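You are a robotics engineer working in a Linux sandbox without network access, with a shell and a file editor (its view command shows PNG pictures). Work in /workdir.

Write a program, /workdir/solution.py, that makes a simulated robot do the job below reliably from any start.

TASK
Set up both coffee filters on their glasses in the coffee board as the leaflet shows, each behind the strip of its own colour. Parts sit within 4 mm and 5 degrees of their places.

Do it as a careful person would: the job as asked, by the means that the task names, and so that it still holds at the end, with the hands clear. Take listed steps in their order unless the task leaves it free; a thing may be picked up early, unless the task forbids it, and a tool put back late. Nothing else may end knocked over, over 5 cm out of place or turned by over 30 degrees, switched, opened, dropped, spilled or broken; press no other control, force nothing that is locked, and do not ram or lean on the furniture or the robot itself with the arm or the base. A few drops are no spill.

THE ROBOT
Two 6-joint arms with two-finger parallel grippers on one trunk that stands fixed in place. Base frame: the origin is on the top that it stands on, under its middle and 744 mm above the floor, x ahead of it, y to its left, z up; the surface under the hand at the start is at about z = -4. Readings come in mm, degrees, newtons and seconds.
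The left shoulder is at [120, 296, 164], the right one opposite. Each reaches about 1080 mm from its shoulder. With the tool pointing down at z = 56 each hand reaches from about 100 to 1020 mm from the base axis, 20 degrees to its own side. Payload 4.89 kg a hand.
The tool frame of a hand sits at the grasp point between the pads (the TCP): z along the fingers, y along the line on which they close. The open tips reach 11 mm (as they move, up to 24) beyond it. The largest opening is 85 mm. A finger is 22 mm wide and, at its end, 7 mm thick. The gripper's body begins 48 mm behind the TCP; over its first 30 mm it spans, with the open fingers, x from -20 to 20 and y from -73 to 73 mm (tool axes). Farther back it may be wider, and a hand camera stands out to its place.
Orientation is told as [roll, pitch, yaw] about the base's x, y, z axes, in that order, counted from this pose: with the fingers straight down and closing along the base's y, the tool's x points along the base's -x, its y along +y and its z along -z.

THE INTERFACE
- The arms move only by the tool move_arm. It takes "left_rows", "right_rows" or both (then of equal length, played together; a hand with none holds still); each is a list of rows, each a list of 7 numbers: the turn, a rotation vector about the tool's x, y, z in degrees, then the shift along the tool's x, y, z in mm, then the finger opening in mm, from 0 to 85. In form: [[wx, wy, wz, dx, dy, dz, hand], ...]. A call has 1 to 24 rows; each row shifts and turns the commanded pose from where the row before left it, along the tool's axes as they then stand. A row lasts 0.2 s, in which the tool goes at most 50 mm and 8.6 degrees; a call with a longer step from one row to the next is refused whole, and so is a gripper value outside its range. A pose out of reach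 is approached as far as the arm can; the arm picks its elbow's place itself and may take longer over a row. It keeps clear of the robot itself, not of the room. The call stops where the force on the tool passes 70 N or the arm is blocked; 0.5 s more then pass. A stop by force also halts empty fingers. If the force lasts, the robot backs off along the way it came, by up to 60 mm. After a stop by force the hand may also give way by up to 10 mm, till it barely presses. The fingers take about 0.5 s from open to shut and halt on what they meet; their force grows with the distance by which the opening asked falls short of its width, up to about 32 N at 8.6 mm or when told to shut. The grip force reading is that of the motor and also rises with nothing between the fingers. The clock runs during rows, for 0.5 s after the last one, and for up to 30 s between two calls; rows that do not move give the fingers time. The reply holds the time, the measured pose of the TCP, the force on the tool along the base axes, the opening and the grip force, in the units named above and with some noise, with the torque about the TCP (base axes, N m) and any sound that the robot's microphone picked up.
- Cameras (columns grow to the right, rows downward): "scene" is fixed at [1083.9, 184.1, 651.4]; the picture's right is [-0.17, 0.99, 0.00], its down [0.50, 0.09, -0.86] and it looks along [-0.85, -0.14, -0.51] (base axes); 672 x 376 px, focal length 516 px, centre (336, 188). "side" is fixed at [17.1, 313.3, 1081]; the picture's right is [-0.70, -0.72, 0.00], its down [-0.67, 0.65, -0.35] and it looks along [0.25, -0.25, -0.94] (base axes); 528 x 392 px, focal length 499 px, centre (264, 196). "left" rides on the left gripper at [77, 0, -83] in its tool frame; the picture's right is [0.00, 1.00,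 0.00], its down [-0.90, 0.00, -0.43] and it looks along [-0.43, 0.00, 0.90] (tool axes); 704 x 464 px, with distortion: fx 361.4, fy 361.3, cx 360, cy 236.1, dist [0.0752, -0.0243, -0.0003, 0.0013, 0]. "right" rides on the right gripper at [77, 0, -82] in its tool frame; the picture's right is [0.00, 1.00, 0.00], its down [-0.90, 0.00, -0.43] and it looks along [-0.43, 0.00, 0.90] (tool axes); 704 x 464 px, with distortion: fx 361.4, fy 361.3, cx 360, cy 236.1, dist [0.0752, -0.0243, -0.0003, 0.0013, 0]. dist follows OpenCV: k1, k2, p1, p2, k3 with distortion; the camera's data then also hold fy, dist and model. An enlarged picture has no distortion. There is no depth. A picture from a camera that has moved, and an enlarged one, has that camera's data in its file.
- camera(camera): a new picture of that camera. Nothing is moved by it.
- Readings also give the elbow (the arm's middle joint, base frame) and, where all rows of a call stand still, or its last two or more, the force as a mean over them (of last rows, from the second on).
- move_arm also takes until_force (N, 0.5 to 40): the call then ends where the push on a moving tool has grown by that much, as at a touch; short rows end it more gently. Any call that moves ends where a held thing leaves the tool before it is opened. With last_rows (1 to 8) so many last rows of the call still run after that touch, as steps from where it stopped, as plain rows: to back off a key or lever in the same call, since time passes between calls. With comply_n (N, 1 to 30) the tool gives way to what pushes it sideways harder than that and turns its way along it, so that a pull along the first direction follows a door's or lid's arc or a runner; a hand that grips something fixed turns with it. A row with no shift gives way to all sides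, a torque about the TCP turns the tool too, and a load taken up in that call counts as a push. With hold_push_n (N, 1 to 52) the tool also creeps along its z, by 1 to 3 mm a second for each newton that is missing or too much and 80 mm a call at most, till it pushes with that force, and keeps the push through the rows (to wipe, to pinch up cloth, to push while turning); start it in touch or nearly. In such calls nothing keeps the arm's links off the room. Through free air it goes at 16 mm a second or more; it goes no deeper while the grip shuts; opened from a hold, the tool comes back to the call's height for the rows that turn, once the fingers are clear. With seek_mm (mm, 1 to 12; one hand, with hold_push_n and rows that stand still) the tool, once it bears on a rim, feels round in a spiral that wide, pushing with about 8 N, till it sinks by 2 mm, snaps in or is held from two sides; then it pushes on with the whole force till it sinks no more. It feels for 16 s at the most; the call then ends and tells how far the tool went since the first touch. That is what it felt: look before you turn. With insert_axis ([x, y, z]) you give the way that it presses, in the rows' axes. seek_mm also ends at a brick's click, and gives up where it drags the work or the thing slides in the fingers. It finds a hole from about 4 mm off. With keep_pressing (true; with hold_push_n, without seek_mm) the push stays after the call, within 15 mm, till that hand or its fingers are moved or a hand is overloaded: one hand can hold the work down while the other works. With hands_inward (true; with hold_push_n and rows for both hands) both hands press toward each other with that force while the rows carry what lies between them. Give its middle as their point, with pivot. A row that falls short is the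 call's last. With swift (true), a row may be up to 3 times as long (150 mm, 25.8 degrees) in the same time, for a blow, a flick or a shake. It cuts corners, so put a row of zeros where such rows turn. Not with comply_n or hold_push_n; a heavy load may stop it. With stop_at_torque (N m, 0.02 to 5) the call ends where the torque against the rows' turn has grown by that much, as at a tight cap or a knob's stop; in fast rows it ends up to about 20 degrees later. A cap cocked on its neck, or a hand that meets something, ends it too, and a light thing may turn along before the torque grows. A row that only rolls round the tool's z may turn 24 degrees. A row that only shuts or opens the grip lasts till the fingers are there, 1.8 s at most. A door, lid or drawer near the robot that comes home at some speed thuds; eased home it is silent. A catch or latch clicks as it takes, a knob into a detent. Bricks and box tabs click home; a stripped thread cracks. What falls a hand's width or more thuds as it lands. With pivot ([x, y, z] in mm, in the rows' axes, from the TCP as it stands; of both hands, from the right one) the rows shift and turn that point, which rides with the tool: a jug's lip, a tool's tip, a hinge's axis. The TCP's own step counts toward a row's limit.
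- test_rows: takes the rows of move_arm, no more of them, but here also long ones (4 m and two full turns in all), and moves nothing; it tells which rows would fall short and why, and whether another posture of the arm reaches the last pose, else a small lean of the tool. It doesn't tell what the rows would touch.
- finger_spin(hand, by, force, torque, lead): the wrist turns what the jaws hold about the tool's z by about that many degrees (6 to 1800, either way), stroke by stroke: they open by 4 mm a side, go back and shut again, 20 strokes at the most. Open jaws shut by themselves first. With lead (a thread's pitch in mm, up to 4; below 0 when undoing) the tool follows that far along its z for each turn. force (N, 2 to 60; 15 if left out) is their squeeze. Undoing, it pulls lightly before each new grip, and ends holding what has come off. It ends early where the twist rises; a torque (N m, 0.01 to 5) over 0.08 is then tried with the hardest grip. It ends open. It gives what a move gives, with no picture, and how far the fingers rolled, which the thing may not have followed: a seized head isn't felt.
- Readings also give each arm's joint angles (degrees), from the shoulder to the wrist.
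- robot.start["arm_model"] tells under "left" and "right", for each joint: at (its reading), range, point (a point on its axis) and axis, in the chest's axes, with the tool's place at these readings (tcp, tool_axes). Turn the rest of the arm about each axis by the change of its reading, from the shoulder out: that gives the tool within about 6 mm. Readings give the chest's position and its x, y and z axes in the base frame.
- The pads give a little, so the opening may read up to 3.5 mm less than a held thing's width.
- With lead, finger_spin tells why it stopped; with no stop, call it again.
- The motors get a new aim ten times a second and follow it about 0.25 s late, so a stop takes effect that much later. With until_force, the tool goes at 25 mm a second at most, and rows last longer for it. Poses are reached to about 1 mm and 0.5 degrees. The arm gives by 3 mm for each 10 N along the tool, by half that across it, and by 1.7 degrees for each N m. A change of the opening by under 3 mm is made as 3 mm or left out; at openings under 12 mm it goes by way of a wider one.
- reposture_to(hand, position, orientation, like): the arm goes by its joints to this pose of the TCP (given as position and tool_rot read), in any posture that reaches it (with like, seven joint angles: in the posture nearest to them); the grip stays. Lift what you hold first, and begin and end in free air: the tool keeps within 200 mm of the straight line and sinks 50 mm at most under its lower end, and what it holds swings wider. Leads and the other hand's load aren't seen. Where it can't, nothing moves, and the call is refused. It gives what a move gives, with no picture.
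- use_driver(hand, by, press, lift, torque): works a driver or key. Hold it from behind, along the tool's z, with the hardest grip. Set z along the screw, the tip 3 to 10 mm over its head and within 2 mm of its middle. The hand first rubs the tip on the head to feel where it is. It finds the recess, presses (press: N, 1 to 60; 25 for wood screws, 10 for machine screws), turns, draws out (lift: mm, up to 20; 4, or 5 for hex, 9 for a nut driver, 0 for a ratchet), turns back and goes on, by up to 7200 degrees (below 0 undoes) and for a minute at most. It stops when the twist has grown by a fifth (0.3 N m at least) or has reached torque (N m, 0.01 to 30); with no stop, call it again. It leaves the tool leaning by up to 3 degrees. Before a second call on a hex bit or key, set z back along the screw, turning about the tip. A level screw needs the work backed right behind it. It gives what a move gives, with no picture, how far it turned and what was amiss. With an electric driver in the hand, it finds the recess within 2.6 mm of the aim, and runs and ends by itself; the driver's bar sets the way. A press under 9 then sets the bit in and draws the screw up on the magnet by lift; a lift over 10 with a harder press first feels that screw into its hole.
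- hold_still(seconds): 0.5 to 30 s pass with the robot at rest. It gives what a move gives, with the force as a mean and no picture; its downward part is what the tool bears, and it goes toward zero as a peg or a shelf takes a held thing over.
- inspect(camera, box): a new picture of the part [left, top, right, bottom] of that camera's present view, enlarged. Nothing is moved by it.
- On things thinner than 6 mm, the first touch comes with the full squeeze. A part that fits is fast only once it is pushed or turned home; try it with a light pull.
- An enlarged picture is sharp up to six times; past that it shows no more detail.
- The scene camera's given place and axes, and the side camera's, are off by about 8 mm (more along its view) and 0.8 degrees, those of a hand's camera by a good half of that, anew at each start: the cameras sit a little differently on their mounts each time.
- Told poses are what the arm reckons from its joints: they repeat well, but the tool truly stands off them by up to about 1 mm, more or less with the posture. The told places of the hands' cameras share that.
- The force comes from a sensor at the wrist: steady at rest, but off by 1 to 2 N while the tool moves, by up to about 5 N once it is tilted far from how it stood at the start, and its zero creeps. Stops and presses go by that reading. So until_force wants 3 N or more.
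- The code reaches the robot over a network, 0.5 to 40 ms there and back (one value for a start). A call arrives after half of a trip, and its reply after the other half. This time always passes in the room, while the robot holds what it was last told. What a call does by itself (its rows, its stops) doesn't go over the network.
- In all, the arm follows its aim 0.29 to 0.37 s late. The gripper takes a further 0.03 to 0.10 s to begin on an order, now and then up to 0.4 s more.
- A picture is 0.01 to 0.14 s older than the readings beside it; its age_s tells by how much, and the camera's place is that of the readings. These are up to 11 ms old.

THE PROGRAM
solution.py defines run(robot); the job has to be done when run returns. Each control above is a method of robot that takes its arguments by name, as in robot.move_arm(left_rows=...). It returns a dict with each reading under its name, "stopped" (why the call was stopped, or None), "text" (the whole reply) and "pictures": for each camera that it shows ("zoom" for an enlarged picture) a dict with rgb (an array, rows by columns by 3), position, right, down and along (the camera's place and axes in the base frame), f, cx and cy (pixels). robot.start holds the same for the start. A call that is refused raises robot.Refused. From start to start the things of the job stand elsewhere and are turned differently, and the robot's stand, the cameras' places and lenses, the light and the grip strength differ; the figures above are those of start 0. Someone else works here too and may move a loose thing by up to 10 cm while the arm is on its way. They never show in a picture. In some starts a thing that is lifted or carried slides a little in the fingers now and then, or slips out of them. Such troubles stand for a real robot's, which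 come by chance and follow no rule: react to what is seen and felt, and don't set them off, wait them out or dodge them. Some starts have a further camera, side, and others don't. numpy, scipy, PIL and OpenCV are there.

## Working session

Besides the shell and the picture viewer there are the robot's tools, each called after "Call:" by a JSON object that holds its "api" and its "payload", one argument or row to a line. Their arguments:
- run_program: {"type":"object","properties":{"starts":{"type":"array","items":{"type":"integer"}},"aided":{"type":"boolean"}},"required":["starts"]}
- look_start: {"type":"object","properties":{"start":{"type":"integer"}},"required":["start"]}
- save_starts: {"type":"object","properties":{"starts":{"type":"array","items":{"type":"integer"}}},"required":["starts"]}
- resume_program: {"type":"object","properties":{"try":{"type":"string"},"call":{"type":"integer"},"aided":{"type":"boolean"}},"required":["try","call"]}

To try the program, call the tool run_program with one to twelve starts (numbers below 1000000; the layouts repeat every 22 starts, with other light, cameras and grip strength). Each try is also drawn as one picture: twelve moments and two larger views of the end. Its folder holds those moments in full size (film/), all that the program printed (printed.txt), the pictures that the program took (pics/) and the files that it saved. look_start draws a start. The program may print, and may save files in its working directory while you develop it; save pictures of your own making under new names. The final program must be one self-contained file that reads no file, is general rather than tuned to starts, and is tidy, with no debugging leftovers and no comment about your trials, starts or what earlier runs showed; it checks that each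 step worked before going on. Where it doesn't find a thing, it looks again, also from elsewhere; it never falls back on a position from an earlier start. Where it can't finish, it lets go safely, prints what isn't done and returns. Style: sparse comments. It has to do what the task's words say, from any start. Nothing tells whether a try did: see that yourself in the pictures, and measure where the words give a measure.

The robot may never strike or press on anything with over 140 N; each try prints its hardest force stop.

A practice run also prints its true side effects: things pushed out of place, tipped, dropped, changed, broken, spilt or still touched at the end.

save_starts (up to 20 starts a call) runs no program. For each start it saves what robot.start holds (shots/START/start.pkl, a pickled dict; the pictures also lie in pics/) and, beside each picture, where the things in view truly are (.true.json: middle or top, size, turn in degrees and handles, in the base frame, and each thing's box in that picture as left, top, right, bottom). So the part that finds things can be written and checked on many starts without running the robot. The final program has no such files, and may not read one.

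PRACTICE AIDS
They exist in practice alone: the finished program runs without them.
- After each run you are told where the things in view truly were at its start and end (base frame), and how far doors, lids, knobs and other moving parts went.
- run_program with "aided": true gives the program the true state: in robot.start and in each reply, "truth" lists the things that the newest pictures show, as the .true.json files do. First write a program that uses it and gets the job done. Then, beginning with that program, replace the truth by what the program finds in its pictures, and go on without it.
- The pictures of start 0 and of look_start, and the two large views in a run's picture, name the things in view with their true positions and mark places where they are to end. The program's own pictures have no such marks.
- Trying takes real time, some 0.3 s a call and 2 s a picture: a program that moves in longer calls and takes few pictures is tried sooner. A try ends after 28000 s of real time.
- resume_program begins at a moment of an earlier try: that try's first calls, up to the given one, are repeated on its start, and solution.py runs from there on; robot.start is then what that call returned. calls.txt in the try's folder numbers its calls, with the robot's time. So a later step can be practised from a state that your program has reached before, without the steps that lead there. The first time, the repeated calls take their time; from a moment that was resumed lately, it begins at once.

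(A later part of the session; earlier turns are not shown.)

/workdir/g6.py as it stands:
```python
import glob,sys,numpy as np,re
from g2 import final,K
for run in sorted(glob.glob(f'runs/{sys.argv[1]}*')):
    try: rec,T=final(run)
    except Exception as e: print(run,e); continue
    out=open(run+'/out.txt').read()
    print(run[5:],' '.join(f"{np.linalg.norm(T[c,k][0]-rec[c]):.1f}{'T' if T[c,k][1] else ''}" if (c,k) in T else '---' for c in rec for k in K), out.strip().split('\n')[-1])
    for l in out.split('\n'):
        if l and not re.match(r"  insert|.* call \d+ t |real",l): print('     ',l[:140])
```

Call:
{"api": "run_program", "payload": {
  "starts": [300,301,302,303,304,305,306,307],
  "aided": true
}}

```text
start 300: the program ran to its end; ended at 577 s after 393 calls; force stops 0; side effects: none; picture: runs/024_start300/film.png
truly, at the start (base frame, mm): coffee glass middle [239.0, 195.0, 34.0], turned -64.0 degrees; silver filter plate middle [446.0, -208.0, 7.0], turned 115.0 degrees; silver filter chamber middle [331.0, 232.0, 24.0], turned 137.0 degrees; silver filter press middle [400.0, 58.0, 13.0], turned 134.0 degrees; silver filter lid middle [234.0, 400.0, 10.0], turned 54.0 degrees; coffee glass middle [311.0, -166.0, 34.0], turned -92.0 degrees; gold filter plate middle [11.0, 161.0, 7.0], turned 93.0 degrees; gold filter chamber middle [215.0, -222.0, 24.0], turned -162.0 degrees; gold filter press middle [352.0, 141.0, 13.0], turned 74.0 degrees; gold filter lid middle [328.0, -426.0, 10.0], turned -112.0 degrees; coffee filter leaflet middle [576.0, 59.0, 129.0], turned -81.0 degrees; coffee board middle [236.0, 10.0, 8.0], turned -78.0 degrees
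truly, at the end (base frame, mm): coffee glass middle [223.0, 73.0, 46.0], turned -14.0 degrees; silver filter plate middle [224.0, 73.0, 85.0], turned 85.0 degrees; silver filter chamber middle [223.0, 73.0, 114.0], turned -92.0 degrees; silver filter press middle [400.0, 58.0, 13.0], turned 134.0 degrees; silver filter lid middle [202.0, 486.0, 10.0], turned 43.0 degrees; coffee glass middle [248.0, -53.0, 46.0], turned -133.0 degrees; gold filter plate middle [247.0, -54.0, 85.0], turned -167.0 degrees; gold filter chamber middle [268.0, -139.0, 33.0], turned 178.0 degrees; gold filter press middle [352.0, 141.0, 13.0], turned 74.0 degrees; gold filter lid middle [328.0, -426.0, 10.0], turned -112.0 degrees; coffee board middle [236.0, 10.0, 8.0], turned -78.0 degrees

start 301: the program ran to its end; ended at 691 s after 512 calls; force stops 0; side effects: none; picture: runs/024_start301/film.png
truly, at the start (base frame, mm): coffee glass middle [253.0, 118.0, 35.0], turned -72.0 degrees; silver filter plate middle [313.0, -371.0, 8.0], turned 8.0 degrees; silver filter chamber middle [137.0, 12.0, 25.0], turned -170.0 degrees; silver filter press middle [410.0, 100.0, 13.0], turned -99.0 degrees; silver filter lid middle [424.0, 276.0, 11.0], turned -83.0 degrees; coffee glass middle [399.0, -252.0, 35.0], turned -67.0 degrees; gold filter plate middle [266.0, 219.0, 8.0], turned 89.0 degrees; gold filter chamber middle [218.0, -249.0, 25.0], turned -17.0 degrees; gold filter press middle [424.0, -147.0, 13.0], turned -64.0 degrees; gold filter lid middle [509.0, -391.0, 11.0], turned 20.0 degrees; coffee filter leaflet middle [600.0, -41.0, 130.0], turned -86.0 degrees; coffee board middle [299.0, -54.0, 8.0], turned -84.0 degrees
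truly, at the end (base frame, mm): coffee glass middle [291.0, 12.0, 47.0], turned -65.0 degrees; silver filter plate middle [291.0, 11.0, 86.0], turned -131.0 degrees; silver filter chamber middle [291.0, 11.0, 115.0], turned 147.0 degrees; silver filter press middle [291.0, 12.0, 121.0], turned -38.0 degrees; silver filter lid middle [290.0, 11.0, 150.0], turned -54.0 degrees; coffee glass middle [305.0, -118.0, 47.0], turned -136.0 degrees; gold filter plate middle [306.0, -117.0, 86.0], turned -176.0 degrees; gold filter chamber middle [306.0, -117.0, 115.0], turned -76.0 degrees; gold filter press middle [306.0, -116.0, 121.0], turned -40.0 degrees; gold filter lid middle [305.0, -118.0, 150.0], turned -54.0 degrees; coffee board middle [299.0, -54.0, 8.0], turned -84.0 degrees; coffee filter leaflet middle [600.0, -41.0, 130.0], turned -86.0 degrees

start 302: the program ran to its end; ended at 830 s after 572 calls; force stops 0; side effects: none; picture: runs/024_start302/film.png
truly, at the start (base frame, mm): coffee glass middle [239.0, 108.0, 31.0], turned -128.0 degrees; silver filter plate middle [51.0, -157.0, 4.0], turned 23.0 degrees; silver filter chamber middle [389.0, 129.0, 21.0], turned 8.0 degrees; silver filter press middle [36.0, -287.0, 9.0], turned 77.0 degrees; silver filter lid middle [85.0, 194.0, 7.0], turned 7.0 degrees; coffee glass middle [404.0, -303.0, 31.0], turned -60.0 degrees; gold filter plate middle [386.0, -140.0, 4.0], turned 159.0 degrees; gold filter chamber middle [307.0, -340.0, 21.0], turned -130.0 degrees; gold filter press middle [204.0, 260.0, 9.0], turned 6.0 degrees; gold filter lid middle [310.0, -473.0, 7.0], turned 176.0 degrees; coffee filter leaflet middle [604.0, -106.0, 126.0], turned -91.0 degrees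; coffee board middle [252.0, -108.0, 4.0], turned -91.0 degrees
truly, at the end (base frame, mm): coffee glass middle [255.0, -42.0, 43.0], turned -95.0 degrees; silver filter plate middle [255.0, -42.0, 82.0], turned -26.0 degrees; silver filter chamber middle [255.0, -42.0, 111.0], turned 96.0 degrees; silver filter press middle [255.0, -43.0, 117.0], turned 17.0 degrees; silver filter lid middle [255.0, -42.0, 146.0], turned 46.0 degrees; coffee glass middle [250.0, -173.0, 43.0], turned -94.0 degrees; gold filter plate middle [252.0, -173.0, 82.0], turned -141.0 degrees; gold filter chamber middle [252.0, -172.0, 111.0], turned -120.0 degrees; gold filter lid middle [251.0, -172.0, 146.0], turned 92.0 degrees; coffee board middle [252.0, -108.0, 4.0], turned -91.0 degrees; coffee filter leaflet middle [604.0, -106.0, 126.0], turned -91.0 degrees

start 303: the program ran to its end; ended at 430 s after 256 calls; force stops 0; side effects: none; picture: runs/024_start303/film.png
truly, at the start (base frame, mm): coffee glass middle [300.0, 150.0, 29.0], turned 129.0 degrees; silver filter plate middle [211.0, -370.0, 2.0], turned -122.0 degrees; silver filter chamber middle [326.0, 269.0, 19.0], turned 89.0 degrees; silver filter press middle [353.0, -143.0, 8.0], turned -79.0 degrees; silver filter lid middle [193.0, 141.0, 5.0], turned 177.0 degrees; coffee glass middle [316.0, -250.0, 29.0], turned -89.0 degrees; gold filter plate middle [49.0, 166.0, 2.0], turned -171.0 degrees; gold filter chamber middle [65.0, -111.0, 19.0], turned 56.0 degrees; gold filter press middle [169.0, 260.0, 8.0], turned -102.0 degrees; gold filter lid middle [254.0, -520.0, 5.0], turned 42.0 degrees; coffee filter leaflet middle [568.0, -126.0, 124.0], turned -85.0 degrees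; coffee board middle [244.0, -39.0, 3.0], turned -94.0 degrees
truly, at the end (base frame, mm): coffee glass middle [186.0, -65.0, 40.0], turned -96.0 degrees; silver filter plate middle [211.0, -370.0, 2.0], turned -122.0 degrees; silver filter chamber middle [326.0, 269.0, 19.0], turned 89.0 degrees; silver filter press middle [353.0, -143.0, 8.0], turned -79.0 degrees; silver filter lid middle [193.0, 141.0, 5.0], turned 177.0 degrees; coffee glass middle [249.0, 26.0, 41.0], turned 171.0 degrees; gold filter plate middle [49.0, 166.0, 2.0], turned -171.0 degrees; gold filter chamber middle [65.0, -111.0, 19.0], turned 56.0 degrees; gold filter press middle [169.0, 260.0, 8.0], turned -102.0 degrees; gold filter lid middle [254.0, -520.0, 5.0], turned 42.0 degrees; coffee filter leaflet middle [568.0, -126.0, 124.0], turned -85.0 degrees

start 304: the program ran to its end; ended at 479 s after 380 calls; force stops 0; side effects: none; picture: runs/024_start304/film.png
truly, at the start (base frame, mm): coffee glass middle [447.0, 216.0, 30.0], turned 180.0 degrees; silver filter plate middle [-45.0, 106.0, 3.0], turned 46.0 degrees; silver filter chamber middle [516.0, 467.0, 20.0], turned -149.0 degrees; silver filter press middle [113.0, 140.0, 9.0], turned -72.0 degrees; silver filter lid middle [617.0, 240.0, 6.0], turned 100.0 degrees; coffee glass middle [224.0, 71.0, 30.0], turned -131.0 degrees; gold filter plate middle [387.0, 408.0, 3.0], turned 157.0 degrees; gold filter chamber middle [-181.0, 40.0, 20.0], turned 117.0 degrees; gold filter press middle [493.0, 339.0, 9.0], turned 58.0 degrees; gold filter lid middle [105.0, -24.0, 6.0], turned 38.0 degrees; coffee filter leaflet middle [454.0, -6.0, 126.0], turned -147.0 degrees; coffee board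 middle [267.0, 238.0, 4.0], turned -145.0 degrees
truly, at the end (base frame, mm): coffee glass middle [319.0, 275.0, 42.0], turned -120.0 degrees; silver filter plate middle [320.0, 276.0, 81.0], turned -26.0 degrees; silver filter chamber middle [320.0, 276.0, 110.0], turned -108.0 degrees; silver filter press middle [320.0, 277.0, 117.0], turned -61.0 degrees; silver filter lid middle [320.0, 276.0, 145.0], turned 111.0 degrees; gold filter plate middle [214.0, 201.0, 81.0], turned -93.0 degrees; gold filter chamber middle [214.0, 201.0, 110.0], turned -172.0 degrees; gold filter press middle [213.0, 200.0, 117.0], turned 74.0 degrees; gold filter lid middle [215.0, 201.0, 145.0], turned -21.0 degrees; coffee board middle [267.0, 238.0, 4.0], turned -145.0 degrees; coffee filter leaflet middle [454.0, -6.0, 126.0], turned -147.0 degrees

start 305: the program ran to its end; ended at 627 s after 380 calls; force stops 0; side effects: phin chamber gold on the floor; picture: runs/024_start305/film.png
truly, at the start (base frame, mm): coffee glass middle [366.0, 108.0, 34.0], turned 123.0 degrees; silver filter plate middle [64.0, -276.0, 7.0], turned 101.0 degrees; silver filter chamber middle [396.0, -48.0, 24.0], turned -35.0 degrees; silver filter press middle [284.0, -417.0, 13.0], turned -149.0 degrees; silver filter lid middle [169.0, 210.0, 10.0], turned -82.0 degrees; coffee glass middle [410.0, -246.0, 34.0], turned -97.0 degrees; gold filter plate middle [135.0, 72.0, 7.0], turned 47.0 degrees; gold filter chamber middle [158.0, -581.0, 24.0], turned -138.0 degrees; gold filter press middle [143.0, -84.0, 13.0], turned -67.0 degrees; gold filter lid middle [400.0, -515.0, 10.0], turned -123.0 degrees
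truly, at the end (base frame, mm): coffee glass middle [258.0, -182.0, 46.0], turned -178.0 degrees; silver filter plate middle [272.0, -53.0, 85.0], turned 86.0 degrees; silver filter chamber middle [272.0, -53.0, 114.0], turned -85.0 degrees; silver filter press middle [284.0, -417.0, 13.0], turned -149.0 degrees; silver filter lid middle [169.0, 210.0, 10.0], turned -82.0 degrees; coffee glass middle [271.0, -54.0, 46.0], turned -148.0 degrees; gold filter plate middle [259.0, -183.0, 85.0], turned -3.0 degrees; gold filter chamber middle [-213.0, -2248.0, -716.0], turned -23.0 degrees; gold filter press middle [143.0, -84.0, 13.0], turned -67.0 degrees; gold filter lid middle [400.0, -515.0, 10.0], turned -123.0 degrees

start 306: the program ran to its end; ended at 609 s after 354 calls; force stops 0; side effects: none; picture: runs/024_start306/film.png
truly, at the start (base frame, mm): coffee glass middle [281.0, 122.0, 30.0], turned 37.0 degrees; silver filter plate middle [126.0, -583.0, 3.0], turned 42.0 degrees; silver filter chamber middle [387.0, 28.0, 20.0], turned -117.0 degrees; silver filter press middle [310.0, -411.0, 8.0], turned -41.0 degrees; silver filter lid middle [316.0, 225.0, 6.0], turned -19.0 degrees; coffee glass middle [121.0, -274.0, 30.0], turned 75.0 degrees; gold filter plate middle [507.0, 229.0, 3.0], turned -33.0 degrees; gold filter chamber middle [363.0, -141.0, 20.0], turned -117.0 degrees; gold filter press middle [131.0, 99.0, 8.0], turned -63.0 degrees; gold filter lid middle [313.0, -316.0, 6.0], turned -154.0 degrees; coffee filter leaflet middle [522.0, -214.0, 125.0], turned -104.0 degrees
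truly, at the end (base frame, mm): coffee glass middle [232.0, -14.0, 42.0], turned 83.0 degrees; silver filter plate middle [126.0, -583.0, 3.0], turned 42.0 degrees; silver filter chamber middle [387.0, 28.0, 20.0], turned -117.0 degrees; silver filter press middle [310.0, -411.0, 8.0], turned -41.0 degrees; silver filter lid middle [316.0, 225.0, 6.0], turned -19.0 degrees; coffee glass middle [201.0, -138.0, 47.0], turned 44.0 degrees; gold filter plate middle [507.0, 229.0, 3.0], turned -33.0 degrees; gold filter chamber middle [363.0, -141.0, 20.0], turned -117.0 degrees; gold filter press middle [131.0, 99.0, 8.0], turned -63.0 degrees; gold filter lid middle [313.0, -316.0, 6.0], turned -154.0 degrees; coffee filter leaflet middle [522.0, -214.0, 125.0], turned -104.0 degrees

start 307: the program ran to its end; ended at 653 s after 486 calls; force stops 0; side effects: none; picture: runs/024_start307/film.png
truly, at the start (base frame, mm): coffee glass middle [322.0, 123.0, 37.0], turned -99.0 degrees; silver filter plate middle [110.0, -220.0, 10.0], turned -40.0 degrees; silver filter chamber middle [207.0, 157.0, 27.0], turned 58.0 degrees; silver filter press middle [147.0, -99.0, 15.0], turned -146.0 degrees; silver filter lid middle [131.0, 24.0, 13.0], turned -151.0 degrees; coffee glass middle [229.0, -319.0, 37.0], turned -117.0 degrees; gold filter plate middle [391.0, 30.0, 10.0], turned -5.0 degrees; gold filter chamber middle [357.0, -324.0, 27.0], turned 114.0 degrees; gold filter press middle [151.0, 280.0, 15.0], turned -123.0 degrees; gold filter lid middle [227.0, -470.0, 13.0], turned 27.0 degrees; coffee filter leaflet middle [575.0, -71.0, 132.0], turned -102.0 degrees; coffee board middle [267.0, -56.0, 10.0], turned -93.0 degrees
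truly, at the end (base frame, mm): coffee glass middle [271.0, 9.0, 49.0], turned -39.0 degrees; silver filter plate middle [271.0, 9.0, 88.0], turned -100.0 degrees; silver filter chamber middle [271.0, 9.0, 117.0], turned 49.0 degrees; silver filter press middle [272.0, 8.0, 123.0], turned -96.0 degrees; silver filter lid middle [271.0, 8.0, 152.0], turned -102.0 degrees; coffee glass middle [264.0, -121.0, 49.0], turned 103.0 degrees; gold filter plate middle [265.0, -121.0, 88.0], turned -30.0 degrees; gold filter chamber middle [265.0, -121.0, 117.0], turned 38.0 degrees; gold filter lid middle [265.0, -121.0, 152.0], turned -32.0 degrees; coffee board middle [267.0, -56.0, 10.0], turned -93.0 degrees; coffee filter leaflet middle [575.0, -71.0, 132.0], turned -102.0 degrees
```

```bash
cd /workdir && python g6.py 024 | grep -v "heard\|held thing left"
```

```text
024_start300 0.8 1.6 0.8 --- --- 1.6 2.5 --- --- --- real 506 cpu 70
        DROP at [229. 112. 210.  80.  -0.]
      The chamber of the silver filter: it slipped out of the fingers.
        pick [271. 435.  22.] [0.5  0.87 0.04] 0.66 [('right', [60.0, -18.0])] 172
      The chamber of the silver filter: it is not where it was.
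        pick [274. 439.  22.] [0.55 0.83 0.04] 0.66 [('right', [56.0, -18.0])] 179
        put_down -105 190
        pick [233. 240.  24.] [-1.   -0.03  0.04] 0.0 [('right', [1.0, -32.0])] 197
        put_down 55 209
        DROP at [249. -59. 183. -80.  -0.]
      The chamber of the gold filter: it slipped out of the fingers.
        # 290 test_rows ['right hand would fall short: row 23, 24 (row 23: the arm would meet the other arm; short by 7.0 mm and 1.0 degrees; no c
      The chamber of the gold filter: it is not where it was.
      The chamber of the gold filter: it is not where it was.
      The chamber of the gold filter: it is not where it was.
      The chamber of the gold filter: it is not where it was.
      The chamber of the gold filter: it is not where it was.
      The chamber of the gold filter: it is not where it was.
      The chamber of the gold filter: it is not where it was.
      The chamber of the gold filter: it is not where it was.
      The chamber of the gold filter: it is not where it was.
      Stopped: the chamber of the gold filter could not be set up. Not in place: the chamber of the gold filter, the press of the silver filter, t
024_start301 1.8 1.3 1.3 1.8 2.2 1.0 1.7 1.7 2.7 1.0 real 604 cpu 69
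        DROP at [280.  90. 151. -26.   0.]
      The glass of the silver filter: it slipped out of the fingers.
        DROP at [ 317. -141.  164.  -42.   -0.]
      The plate of the silver filter: it slipped out of the fingers.
        DROP at [266. 219. 210. -20.  -0.]
      The plate of the gold filter: it slipped out of the fingers.
        DROP at [211. -33. 160. -77.  10.]
      The chamber of the silver filter: it slipped out of the fingers.
        DROP at [396.  20. 255. -50.  -0.]
      The press of the silver filter: it slipped out of the fingers.
        DROP at [ 330. -124.  230.  -70.    0.]
      The press of the gold filter: it slipped out of the fingers.
        DROP at [414. 258.  87.  37.  -0.]
      The lid of the silver filter: it slipped out of the fingers.
        DROP at [ 435. -261.  183.   54.   -0.]
      The lid of the gold filter: it slipped out of the fingers.
024_start302 2.1 2.1 2.1 1.9 2.1 0.9 1.1 1.5 1.5 1.0 real 711 cpu 86
        DROP at [294. -24. 134. -33.   0.]
      The glass of the silver filter: it slipped out of the fingers.
        pick [275.  87.  20.] [0.   1.   0.04] 0.82 [('right', [90.0, 48.0])] 95
        put_down -40 108
        DROP at [ 367. -246.  112.   52.    0.]
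      The glass of the gold filter: it slipped out of the fingers.
        DROP at [ 207. -127.  172.  -79.   10.]
      The plate of the silver filter: it slipped out of the fingers.
        DROP at [338.   8. 174. -37.   0.]
      The chamber of the silver filter: it slipped out of the fingers.
        pick [450.  31.  19.] [ 0.99 -0.13  0.04] 0.78 [('left', [-188.0, 18.0])] 290
        put_down 105 302
        pick [417.  31.  20.] [0.18 0.98 0.04] 0.0 [('left', [80.0, 48.0])] 309
        put_down -40 321
        DROP at [241.  97. 161. -35.  -0.]
      The press of the gold filter: it slipped out of the fingers.
        DROP at [ 299. -246.  230.  -10.   10.]
      The lid of the gold filter: it slipped out of the fingers.
024_start303 0.5 --- --- --- --- --- --- --- --- --- real 408 cpu 97
        DROP at [249.  26. 112.  10.   0.]
      The glass of the silver filter: it slipped out of the fingers.
        # 124 test_rows ['right hand would fall short: row 24 (row 24: the arm would meet the other arm; short by 7.0 mm and 0.0 degrees; another 
      Stopped: the glass of the gold filter is nowhere to be seen. Not in place: the glass of the gold filter, the plate of the silver filter, the
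024_start304 1.3 0.8 0.8 1.7 0.8 0.8 0.4 0.4 1.0 1.3 real 450 cpu 48
      The glass of the gold filter: it is not where it was.
        DROP at [  28.  138.   79. -109.  -10.]
      The plate of the silver filter: it slipped out of the fingers.
        DROP at [-174.   83.  109. -210.   21.]
      The chamber of the gold filter: it slipped out of the fingers.
        DROP at [ 492.  339.  243. -100.   -0.]
      The press of the gold filter: it slipped out of the fingers.
024_start305 0.4 1.8 1.8 --- --- 1.8 1.9 --- --- --- real 550 cpu 99
        DROP at [ 161. -582.  339.  -10.   20.]
      The chamber of the gold filter: it slipped out of the fingers.
      Stopped: the chamber of the gold filter is nowhere to be seen. Not in place: the chamber of the gold filter, the press of the silver filter,
024_start306 1.2 --- --- --- --- 3.1T --- --- --- --- real 537 cpu 122
        DROP at [261.   9. 134.  40.  -0.]
      The glass of the silver filter: it slipped out of the fingers.
        pick [275.  21.  52.] [0. 0. 1.] 0.65 [('left', [0.0, 0.0])] 127
        DROP at [ 201. -142.  112. -100.   -0.]
      The glass of the gold filter: it slipped out of the fingers.
      Stopped: the glass of the gold filter is nowhere to be seen. Not in place: the glass of the gold filter, the plate of the silver filter, the
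024_start307 0.6 0.6 0.6 1.8 1.1 0.4 1.4 1.4 2.6 1.4 real 584 cpu 72
        DROP at [ 294. -172.  153.  -60.   -0.]
      The glass of the gold filter: it slipped out of the fingers.
        pick [ 257. -296.   27.] [-0.22 -0.97  0.04] 0.52 [('left', [77.0, -22.0])] 127
        put_down 65 140
        DROP at [ 387.   24.  225. -162.  -10.]
      The plate of the gold filter: it slipped out of the fingers.
        DROP at [ 296. -248.  140.  154.    0.]
      The chamber of the gold filter: it slipped out of the fingers.
      The press of the gold filter: it is not between the fingers.
        # 368 test_rows ["right hand would fall short: row 21, 22, 23, 24 (row 21: the arm would meet the robot's body; short by 13.0 mm and 0.0 d
        DROP at [248.  99. 556. -39.   0.]
      The lid of the silver filter: it slipped out of the fingers.
        DROP at [ 257. -358.  149.  -15.   20.]
      The lid of the gold filter: it slipped out of the fingers.
```

```bash
cd /workdir && ./build.sh clean && wc -l solution.py && wc -l src/*.py && cat build.sh
```

```text
1914 solution.py
  123 src/10_head.py
  103 src/20_body.py
  137 src/30_view.py
  113 src/40_room.py
  134 src/50_outline.py
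   81 src/52_detect.py
   69 src/53_lying.py
   57 src/54_imprint.py
   57 src/56_survey.py
  235 src/60_space.py
  172 src/65_eyes.py
  108 src/70_arms.py
   75 src/75_grasp.py
   72 src/78_pilot.py
  380 src/80_job.py
 1916 total
#!/bin/sh
cd /workdir; cat src/[0-8]*.py > lib.py
if [ "$1" = clean ]; then grep -v '^ *debug(' lib.py > solution.py; elif [ -n "$1" ]; then cat lib.py "$@" > solution.py; fi
```

```bash
cd /workdir && cat src/80_job.py
```

```text
# ---------------------------------------------------------------- the job

PLAY = 0.8  # how far off centre a part may be set on the one below
UPRIGHT_TILTS = (0, 10, -10, 20, -20, 30, -30, 40, -40)
LYING_TILTS = (-40, -50, 55, -60, 65, 75, -88, 88, -105, 105)


class Job:
    def __init__(self, robot):
        self.arms, self.space = Arms(robot), Space()
        self.pilot = Pilot(self.arms, self.space)
        self.eyes = Eyes(self.arms, self.space)
        self.spots = grid(np.arange(-400, 900, 30), np.arange(-900, 900, 30), [30])
        self.interest = np.ones(len(self.spots))
        self.last_seen = None  # where a part went missing
        self.tried = []  # hands and grips that have not worked for the present part

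    def run(self):
        self.get_bearings()
        for _ in range(2):
            for kind, colour in self.undone():
                self.set_up(kind, colour)
            for stack in self.space.stacks.values():
                with suppress(Trouble):
                    self.confirm(stack)
            if not self.undone():
                return
        raise Impasse("a lid does not stay in its place")

    def undone(self):
        stacks = self.space.stacks
        return [(kind, colour) for count, kind in enumerate(KINDS) for colour in stacks if len(stacks[colour]) <= count]

    # Finding things

    def get_bearings(self):
        space = self.space
        self.eyes.begin()
        if not self.search(lambda: space.board is not None, space.table[:3]):
            raise Impasse("the coffee board is not to be seen")
        space.unknown_height = GLASS.height + 15
        for hand in sorted(SIDES, key=lambda hand: length(self.arms.pose(hand)[:2] - space.board[:2])):
            self.calibrate(hand)
            self.eyes.locate_leaflet()
        self.search(lambda: all(len(space.loose(kind, colour)) > (kind is GLASS)
                                for kind in KINDS for colour in space.stacks), space.board[:3])
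        space.unknown_height = 0.0

    def search(self, found, middle, width=400.0):
        """Looks over the table, most keenly round the middle given, till found() holds."""
        for heights in ((330, 430), (220, 300)):
            for _ in range(12):
                if found() or not self.look_further(middle, width, heights):
                    break
            if found():
                return True
            self.interest[:] = 1
        return False

    def look_further(self, middle, width, heights):
        space, spots = self.space, self.spots
        worth = self.interest * (space.on_table(spots) > 15) * (space.to_things(spots, [*space.parts, "board"]) > 18)
        worth *= 0.1 + np.exp(-(length(spots - middle) / width) ** 2)
        spots, worth = spots[worth > 0.01], worth[worth > 0.01]
        choices = []
        for hand in SIDES:
            poses = spread_poses(hand, (270, 370, 480, 600, 720), heights, np.arange(-140, 141, 56), (0, 20))
            gains = np.concatenate([in_sight(some, spots) @ worth for some in np.array_split(poses, 30)])
            gains /= 1 + travel(poses, self.arms.pose(hand)) / 2500
            order = np.argsort(-gains)[:500]
            order = order[(self.pilot.clearance(hand, poses[order]) > 12) & (gains[order] > 0.1)]
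            choices += [(gains[k], hand, poses[k]) for k in order[:3]]
        for _, hand, pose in sorted(choices, key=lambda choice: -choice[0]):
            self.interest[in_sight(pose[None], self.spots)[0]] *= 0.5
            try:
                self.pilot.go(hand, pose)
            except NoWay:
                continue
            view = self.eyes.look(hand)
            around = self.spots[:, None] + 25 * heading(np.arange(0.0, 360, 90))
            self.interest[view.sees(around).all(1) & (unit(view.place - self.spots)[:, 2] > 0.78)] *= 0.05
            return True
        return False

    def calibrate(self, hand):
        """Shows the board to a hand's camera from several sides, which tells how the camera sits."""
        middle, used = self.space.board[:3] + BOARD[2] * UP, []
        for distance, angle, tilt in ((330, 22, 0), (210, 12, 25), (230, 18, -15), (240, 12, 0)):
            poses = sight_poses(middle, distance, grid(YAWS, [tilt]), angle)
            apart = np.min([abs(wrap(YAWS - yaw)) for yaw in used] + [0 * YAWS + 70], 0)
            try:
                used.append(self.pilot.go_to_first(hand, self.pilot.best(hand, poses, -0.2 * apart))[3])
            except NoWay:
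                continue
            self.eyes.look(hand)

    def find(self, kind, colour):
        space = self.space
        if not space.loose(kind, colour) or self.last_seen is not None:
            self.interest[:] = 1
            count, self.eyes.sought = len(space.loose(kind)), kind
            if self.last_seen is not None and count + sum(part.kind is kind for part in space.placed()) < 2:
                self.search(lambda: len(space.loose(kind)) > count, self.last_seen, 150.0)
            if not self.search(lambda: space.loose(kind, colour), space.board[:3]):
                raise Impasse(f"the {kind.name} of the {colour} filter is nowhere to be seen")
        self.eyes.sought, self.last_seen, space.unknown_height = None, None, 0.0
        return min(space.loose(kind, colour),
                   key=lambda part: (space.stands(part), length(part.foot - self.seat(colour)) - 1e3 * part.support))

    def lose(self, part):
        if part in self.space.parts:
            self.space.parts.remove(part)
            self.last_seen, self.space.unknown_height = part.foot, GLASS.height + 15

    def bearer(self, colour):
        """What a filter's next part is to be centred on."""
        stack = self.space.stacks[colour]
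        return stack[min(len(stack), KINDS.index(PRESS)) - 1] if stack else "board"

    def seat(self, colour):
        """Where the foot of a filter's next part belongs. Its play is used to keep the filter over the recess."""
        stack, middle = self.space.stacks[colour], self.eyes.recess(colour)
        if stack:
            drift = self.bearer(colour).foot[:2] - middle
            middle = middle + unit(drift) * max(length(drift) - PLAY, 0)
        return np.r_[middle, self.space.level + KINDS[len(stack)].seat]

    def confirm(self, stack):
        """Makes sure that the top part of a filter is in its place, from several sides if need be."""
        part, misses = stack[-1], 0
        hands = sorted(SIDES, key=lambda hand: length(self.arms.pose(hand)[:3] - part.foot))
        for hand, distance in itertools.product(hands, (230, 300)):
            if part in self.eyes.sighted:
                return
            with suppress(NoWay):
                poses = sight_poses(rim_of(part), distance, grid(YAWS, [0]), 20 if part.kind is CHAMBER else 4)
                self.pilot.go_to_first(hand, self.pilot.best(hand, poses))
                self.eyes.look(hand)
                misses += part in self.eyes.missed
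        if misses and part not in self.eyes.sighted:
            self.lose(stack.pop())
            raise Trouble("it is not in its place")

    # Handling

    def set_up(self, kind, colour):
        space, self.tried = self.space, []
        for _ in range(10):
            carried = bool(space.loads)
            try:
                if not carried:
                    self.fetch(kind, colour)
                for hand in list(space.loads):
                    self.place(hand, colour)
            except Trouble as trouble:
                print(f"The {kind.name} of the {colour} filter: {trouble}.")
                self.recover(keep=not carried)
            if (kind, colour) not in self.undone():
                return
        raise Impasse(f"the {kind.name} of the {colour} filter could not be set up")

    def fetch(self, kind, colour):
        """Picks a part up; one that no grip would bring to its seat is only put on a better spot."""
        part = self.find(kind, colour)
        ways = self.grasps(part, self.seat(colour)) if part.upright else []
        hand = self.pick(part, ways or self.grasps(part))
        if ways:
            self.eyes.check_load(hand)
        else:
            self.put_down(hand)

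    def grasps(self, part, seat=None):
        """Ways to take a part so that it can be set on the seat: (hand, load, poses), best first."""
        kind, found = part.kind, []
        for tilt, hand in itertools.product(UPRIGHT_TILTS if part.upright else LYING_TILTS, SIDES):
            cost = abs(tilt) * (0.5 if tilt > 0 else 0.6) + (20 if kind is PRESS and abs(tilt) > 10 else 0)
            if len(found) > 3 and sorted(way[0] for way in found)[3] < cost - 25:
                continue
            load = as_held(kind, tilt)
            picks = places = unwound(hand, pick_poses(part, load, pick_turns(part, tilt)))
            rooms = ends = np.minimum(self.pilot.clearance(hand, picks, kind.opening, skip=(part, "table")).min(1), 25)
            if seat is not None and rooms.max() > -3:
                places = unwound(hand, place_poses(seat, load, grid(YAWS, [tilt])))
                under = [one for one in self.space.parts if length((one.foot - seat)[:2]) < 15]
                ends = np.minimum(self.pilot.clearance(hand, places, kind.release, skip=[part, *under]).min(1), 25)
            turning = abs(picks[:, None, 0, 3] - places[:, 0, 3]) + travel(picks[:, :1], self.arms.pose(hand)) / 4
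            costs = (cost - np.minimum.outer(rooms, ends) - 0.1 * np.add.outer(rooms, ends) + 0.01 * turning
                     + 0.004 * length(part.foot - shoulder(hand)) + 5)
            for _, grip in filter(lambda tried: tried[0] == hand, self.tried):
                costs += 12 * (travel(picks[:, -1:], grip) < 50)
            costs[np.minimum.outer(rooms, ends) < -3] = np.inf
            i, j = np.unravel_index(costs.argmin(), costs.shape)
            if costs[i, j] < np.inf:
                found.append((costs[i, j], hand, load, np.vstack([places[j], picks[i]])))
        return [way[1:] for way in sorted(found, key=lambda way: way[0])]

    def pick(self, part, ways):
        arms, kind = self.arms, part.kind
        for hand, load, poses in ways:
            self.tried.append((hand, poses[-1]))
            with suppress(NoWay):
                arms.fingers(hand, kind.opening)
                self.pilot.go(hand, raised(poses[-1], hover_height(kind)), poses)
                break
        else:
            self.lose(part)
            raise Trouble("neither hand gets at it")
        self.eyes.look(hand)
        way = pick_poses(part, load, poses[-1, 3:])
        if part in self.eyes.missed:
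            self.lose(part)
        if part not in self.space.parts or length(way[-1] - poses[-1]) > 5:
            raise Trouble("it is not where it was")
        if self.pilot.clearance(hand, way, kind.opening, skip=(part, "table")).min() < -6:
            raise Trouble("something is in the way")
        arms.settle(hand, raised(way[-1], kind.height - kind.grip + 12))
        if arms.feel(hand, way[-1], 6.0) and arms.pose(hand)[2] > way[-1, 2] + 1.5:
            raise Trouble("the fingers met something on the way down")
        seen = copy.copy(part)
        view = self.eyes.look(hand)
        if part not in self.space.parts or length(part.foot - seen.foot) > 3:
            raise Trouble("it is not between the fingers")
        load = self.eyes.imprint(hand, view, seen)
        if abs(arms.fingers(hand, max(kind.width - 10, 0)) - kind.width) > 3.5:
            raise Trouble("the fingers did not close on it")
        self.space.parts.remove(part)
        self.space.loads[hand] = load
        arms.follow(hand, [arms.pose(hand), raised(way[-1], 30)], 10)
        return hand

    def sight_seat(self, hand, colour):
        """Looks at the seat with the hand turned as it will set the part down; gives that yaw."""
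        load, bearer = self.space.loads[hand], self.bearer(colour)
        kind, turns = load.kind, grid(YAWS, [upright_tilt(load)])
        for distances in ((215, 250, 300), (280, 330), (400,), (230, 260)):
            seat, under = self.seat(colour), [*self.space.stacks[colour], "board"]
            rooms = self.pilot.clearance(hand, place_poses(seat, load, turns), kind.release, skip=under).min(1)
            usable = rooms > max(-4, min(rooms.max(), 20) - 12)
            views = grid(distances, (-24, 24) if kind in (PRESS, LID) else [0])
            sights = np.vstack([sight_poses(seat + kind.entry * UP, distance, turns[usable], 5, aside)
                                for distance, aside in views])
            extra = np.add.outer(0.1 * views[:, 0], -2 * np.minimum(rooms[usable], 20)).ravel()
            yaw = self.pilot.go_to_first(hand, self.pilot.best(hand, sights, extra) if usable.any() else [])[3]
            self.arms.rest(hand, 1)
            self.eyes.look(hand)
            if bearer in self.eyes.sighted and length(self.seat(colour) - seat) < 8:
                return yaw
        raise Trouble("its seat is not to be seen")

    def place(self, hand, colour):
        arms, space, stack = self.arms, self.space, self.space.stacks[colour]
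        yaw = self.sight_seat(hand, colour)
        seat, load = self.seat(colour), space.loads[hand]
        poses = place_poses(seat, load, [yaw, upright_tilt(load)])
        self.pilot.go(hand, poses[0], poses)
        stack.append(Part(load.kind, self.insert(hand, seat, yaw), load.colour))
        self.release(hand, stack[-1])
        self.confirm(stack)

    def insert(self, hand, seat, yaw):
        """Lowers the load into its seat. Where it lands on the rim, it tries again away from the side that touched."""
        arms, kind = self.arms, self.space.loads[hand].kind
        offsets = grid(spaced(4, 0.5), spaced(4, 0.5), [0])
        doubts = (length(offsets) / 1.5) ** 2
        for _ in range(7):
            load, offset = self.eyes.check_load(hand), offsets[doubts.argmin()]
            if abs(upright_tilt(load) - arms.pose(hand)[4]) > 8:
                raise Trouble("it has turned in the fingers")
            home = placing(load.foot, seat + offset, [yaw, upright_tilt(load)])
            arms.settle(hand, raised(home, kind.entry + 7))
            wrench = self.lower(hand, home)
            if wrench is None:
                return seat + offset
            force, torque = wrench
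            touch = np.cross(UP, 1000 * torque - np.cross(seat + offset - home[:3], force)) / max(force[2], 3.0)
            debug("  blocked", offset[:2], force.round(1), touch[:2].round())
            doubts += 50 * (length(offsets - offset) < 1.1) + 0.4 * unit(offsets - offset) @ touch
            here = arms.pose(hand)
            arms.follow(hand, [here, raised(home, max(here[2] - home[2], kind.entry) + 9)])
        raise Trouble("it does not go home")

    def lower(self, hand, home):
        """Lowers the load till it bears. Unless it is home then, gives the force and the torque that hold it up."""
        arms, unloaded = self.arms, self.arms.rest(hand)
        for _ in range(3):
            if not arms.feel(hand, raised(home, -14), step=2.5):
                raise Trouble("there is no seat under it")
            high = arms.pose(hand)[2] - home[2]
            debug("  insert", hand, home[3:].round(), round(high, 1))
            if high < min(0.45 * self.space.loads[hand].kind.entry, 12):
                return None
            arms.follow(hand, [arms.pose(hand), raised(home, high - 1.8)])
            wrench = arms.rest(hand) - unloaded
            if wrench[0, 2] > 1.5:
                break
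        return wrench

    def release(self, hand, part):
        """Lets go of the load, which rests as the part given, and looks at it."""
        arms = self.arms
        del self.space.loads[hand]
        self.space.parts.append(part)
        arms.fingers(hand, part.kind.release)
        arms.follow(hand, [arms.pose(hand), raised(arms.pose(hand), hover_height(part.kind))], 15)
        arms.fingers(hand, 85)
        self.eyes.look(hand)

    def free_spots(self, near):
        """Roomy places on the table, the best first."""
        space = self.space
        spots = self.spots * [1, 1, 0] + (space.level + 5) * UP
        room = np.minimum(space.to_things(spots), space.on_table(spots) - 40)
        merits = np.minimum(room, 90) - 0.06 * length(spots - near) - 0.06 * length(spots - space.board[:3])
        order = np.argsort(-merits)
        return spots[order[room[order] > 50]] - 5 * UP

    def put_down(self, hand):
        """Stands the load on a free spot. If the grip does not allow that, lays it there with room to right it."""
        arms, load = self.arms, self.space.loads[hand]
        kind, tilt = load.kind, upright_tilt(load)
        lean = np.sign(tilt) * LYING if kind in ROLLERS and not -65 < tilt < 80 else 0.0
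        turns = grid(YAWS, [np.clip(tilt - lean, -45, 60)])
        for spot in self.free_spots(arms.pose(hand)[:3])[:90:2] + bool(lean) * WALLS[kind][0] * UP:
            ways = unwound(hand, place_poses(spot, load, turns))
            rooms = self.pilot.clearance(hand, ways, kind.release, skip=("table",)).min(1)
            if lean:
                later = place_poses(spot, as_held(kind, lean / 2), grid(YAWS, [-lean / 2]))
                rooms = np.minimum(rooms, self.pilot.clearance(hand, later, 85, skip=("table",)).min(1))
            if rooms.max() > 5:
                way = ways[(np.minimum(rooms, 20) - 0.01 * travel(ways[:, 0], arms.pose(hand))).argmax()]
                try:
                    self.pilot.go(hand, way[0], way)
                except NoWay:
                    continue
                arms.feel(hand, raised(way[-1], -8))
                self.release(hand, Part(kind, spot, load.colour, tool_axes(way[-1]) @ load.axis if lean else UP))
                return
        raise Trouble("there is no room to put it down")

    def recover(self, keep):
        """Lifts the hands off the work and notes a lost load; one that is still held is kept or put down."""
        arms, space = self.arms, self.space
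        for hand in SIDES:
            with suppress(Trouble):
                here, load = arms.pose(hand), space.loads.get(hand)
                if load:
                    arms.rest(hand, 5)
                    if arms.gap(hand) < load.kind.width - 5:
                        del space.loads[hand]
                        self.last_seen, space.unknown_height = here[:3], GLASS.height + 15
                if hand not in space.loads:
                    arms.fingers(hand, min(85, arms.gap(hand) + 20))
                if space.clearance(hand, here, arms.gap(hand), space.loads.get(hand))[0, 2] < 12:
                    arms.follow(hand, [here, raised(here, max(45, space.level + 125 - here[2]))], 15)
                if hand in space.loads and not keep:
                    self.put_down(hand)

    def withdraw(self):
        """Lets go of what is still held and takes both hands well clear."""
        for _ in range(2):
            with suppress(Impasse):
                self.recover(keep=False)
        for hand in SIDES:
            here = self.arms.pose(hand)
            poses = here + grid(spaced(100, 50), spaced(100, 50), [max(340 - here[2], 0)], [0], [-here[4]])
            with suppress(Trouble, Impasse):
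                self.pilot.go_to_first(hand, self.pilot.best(hand, poses))


def run(robot):
    job = Job(robot)
    try:
        job.run()
    except Impasse as impasse:
        undone = ", ".join(f"the {kind.name} of the {colour} filter" for kind, colour in job.undone())
        print(f"Stopped: {impasse}. Not in place: {undone or 'nothing'}.")
    finally:
        job.withdraw()
```

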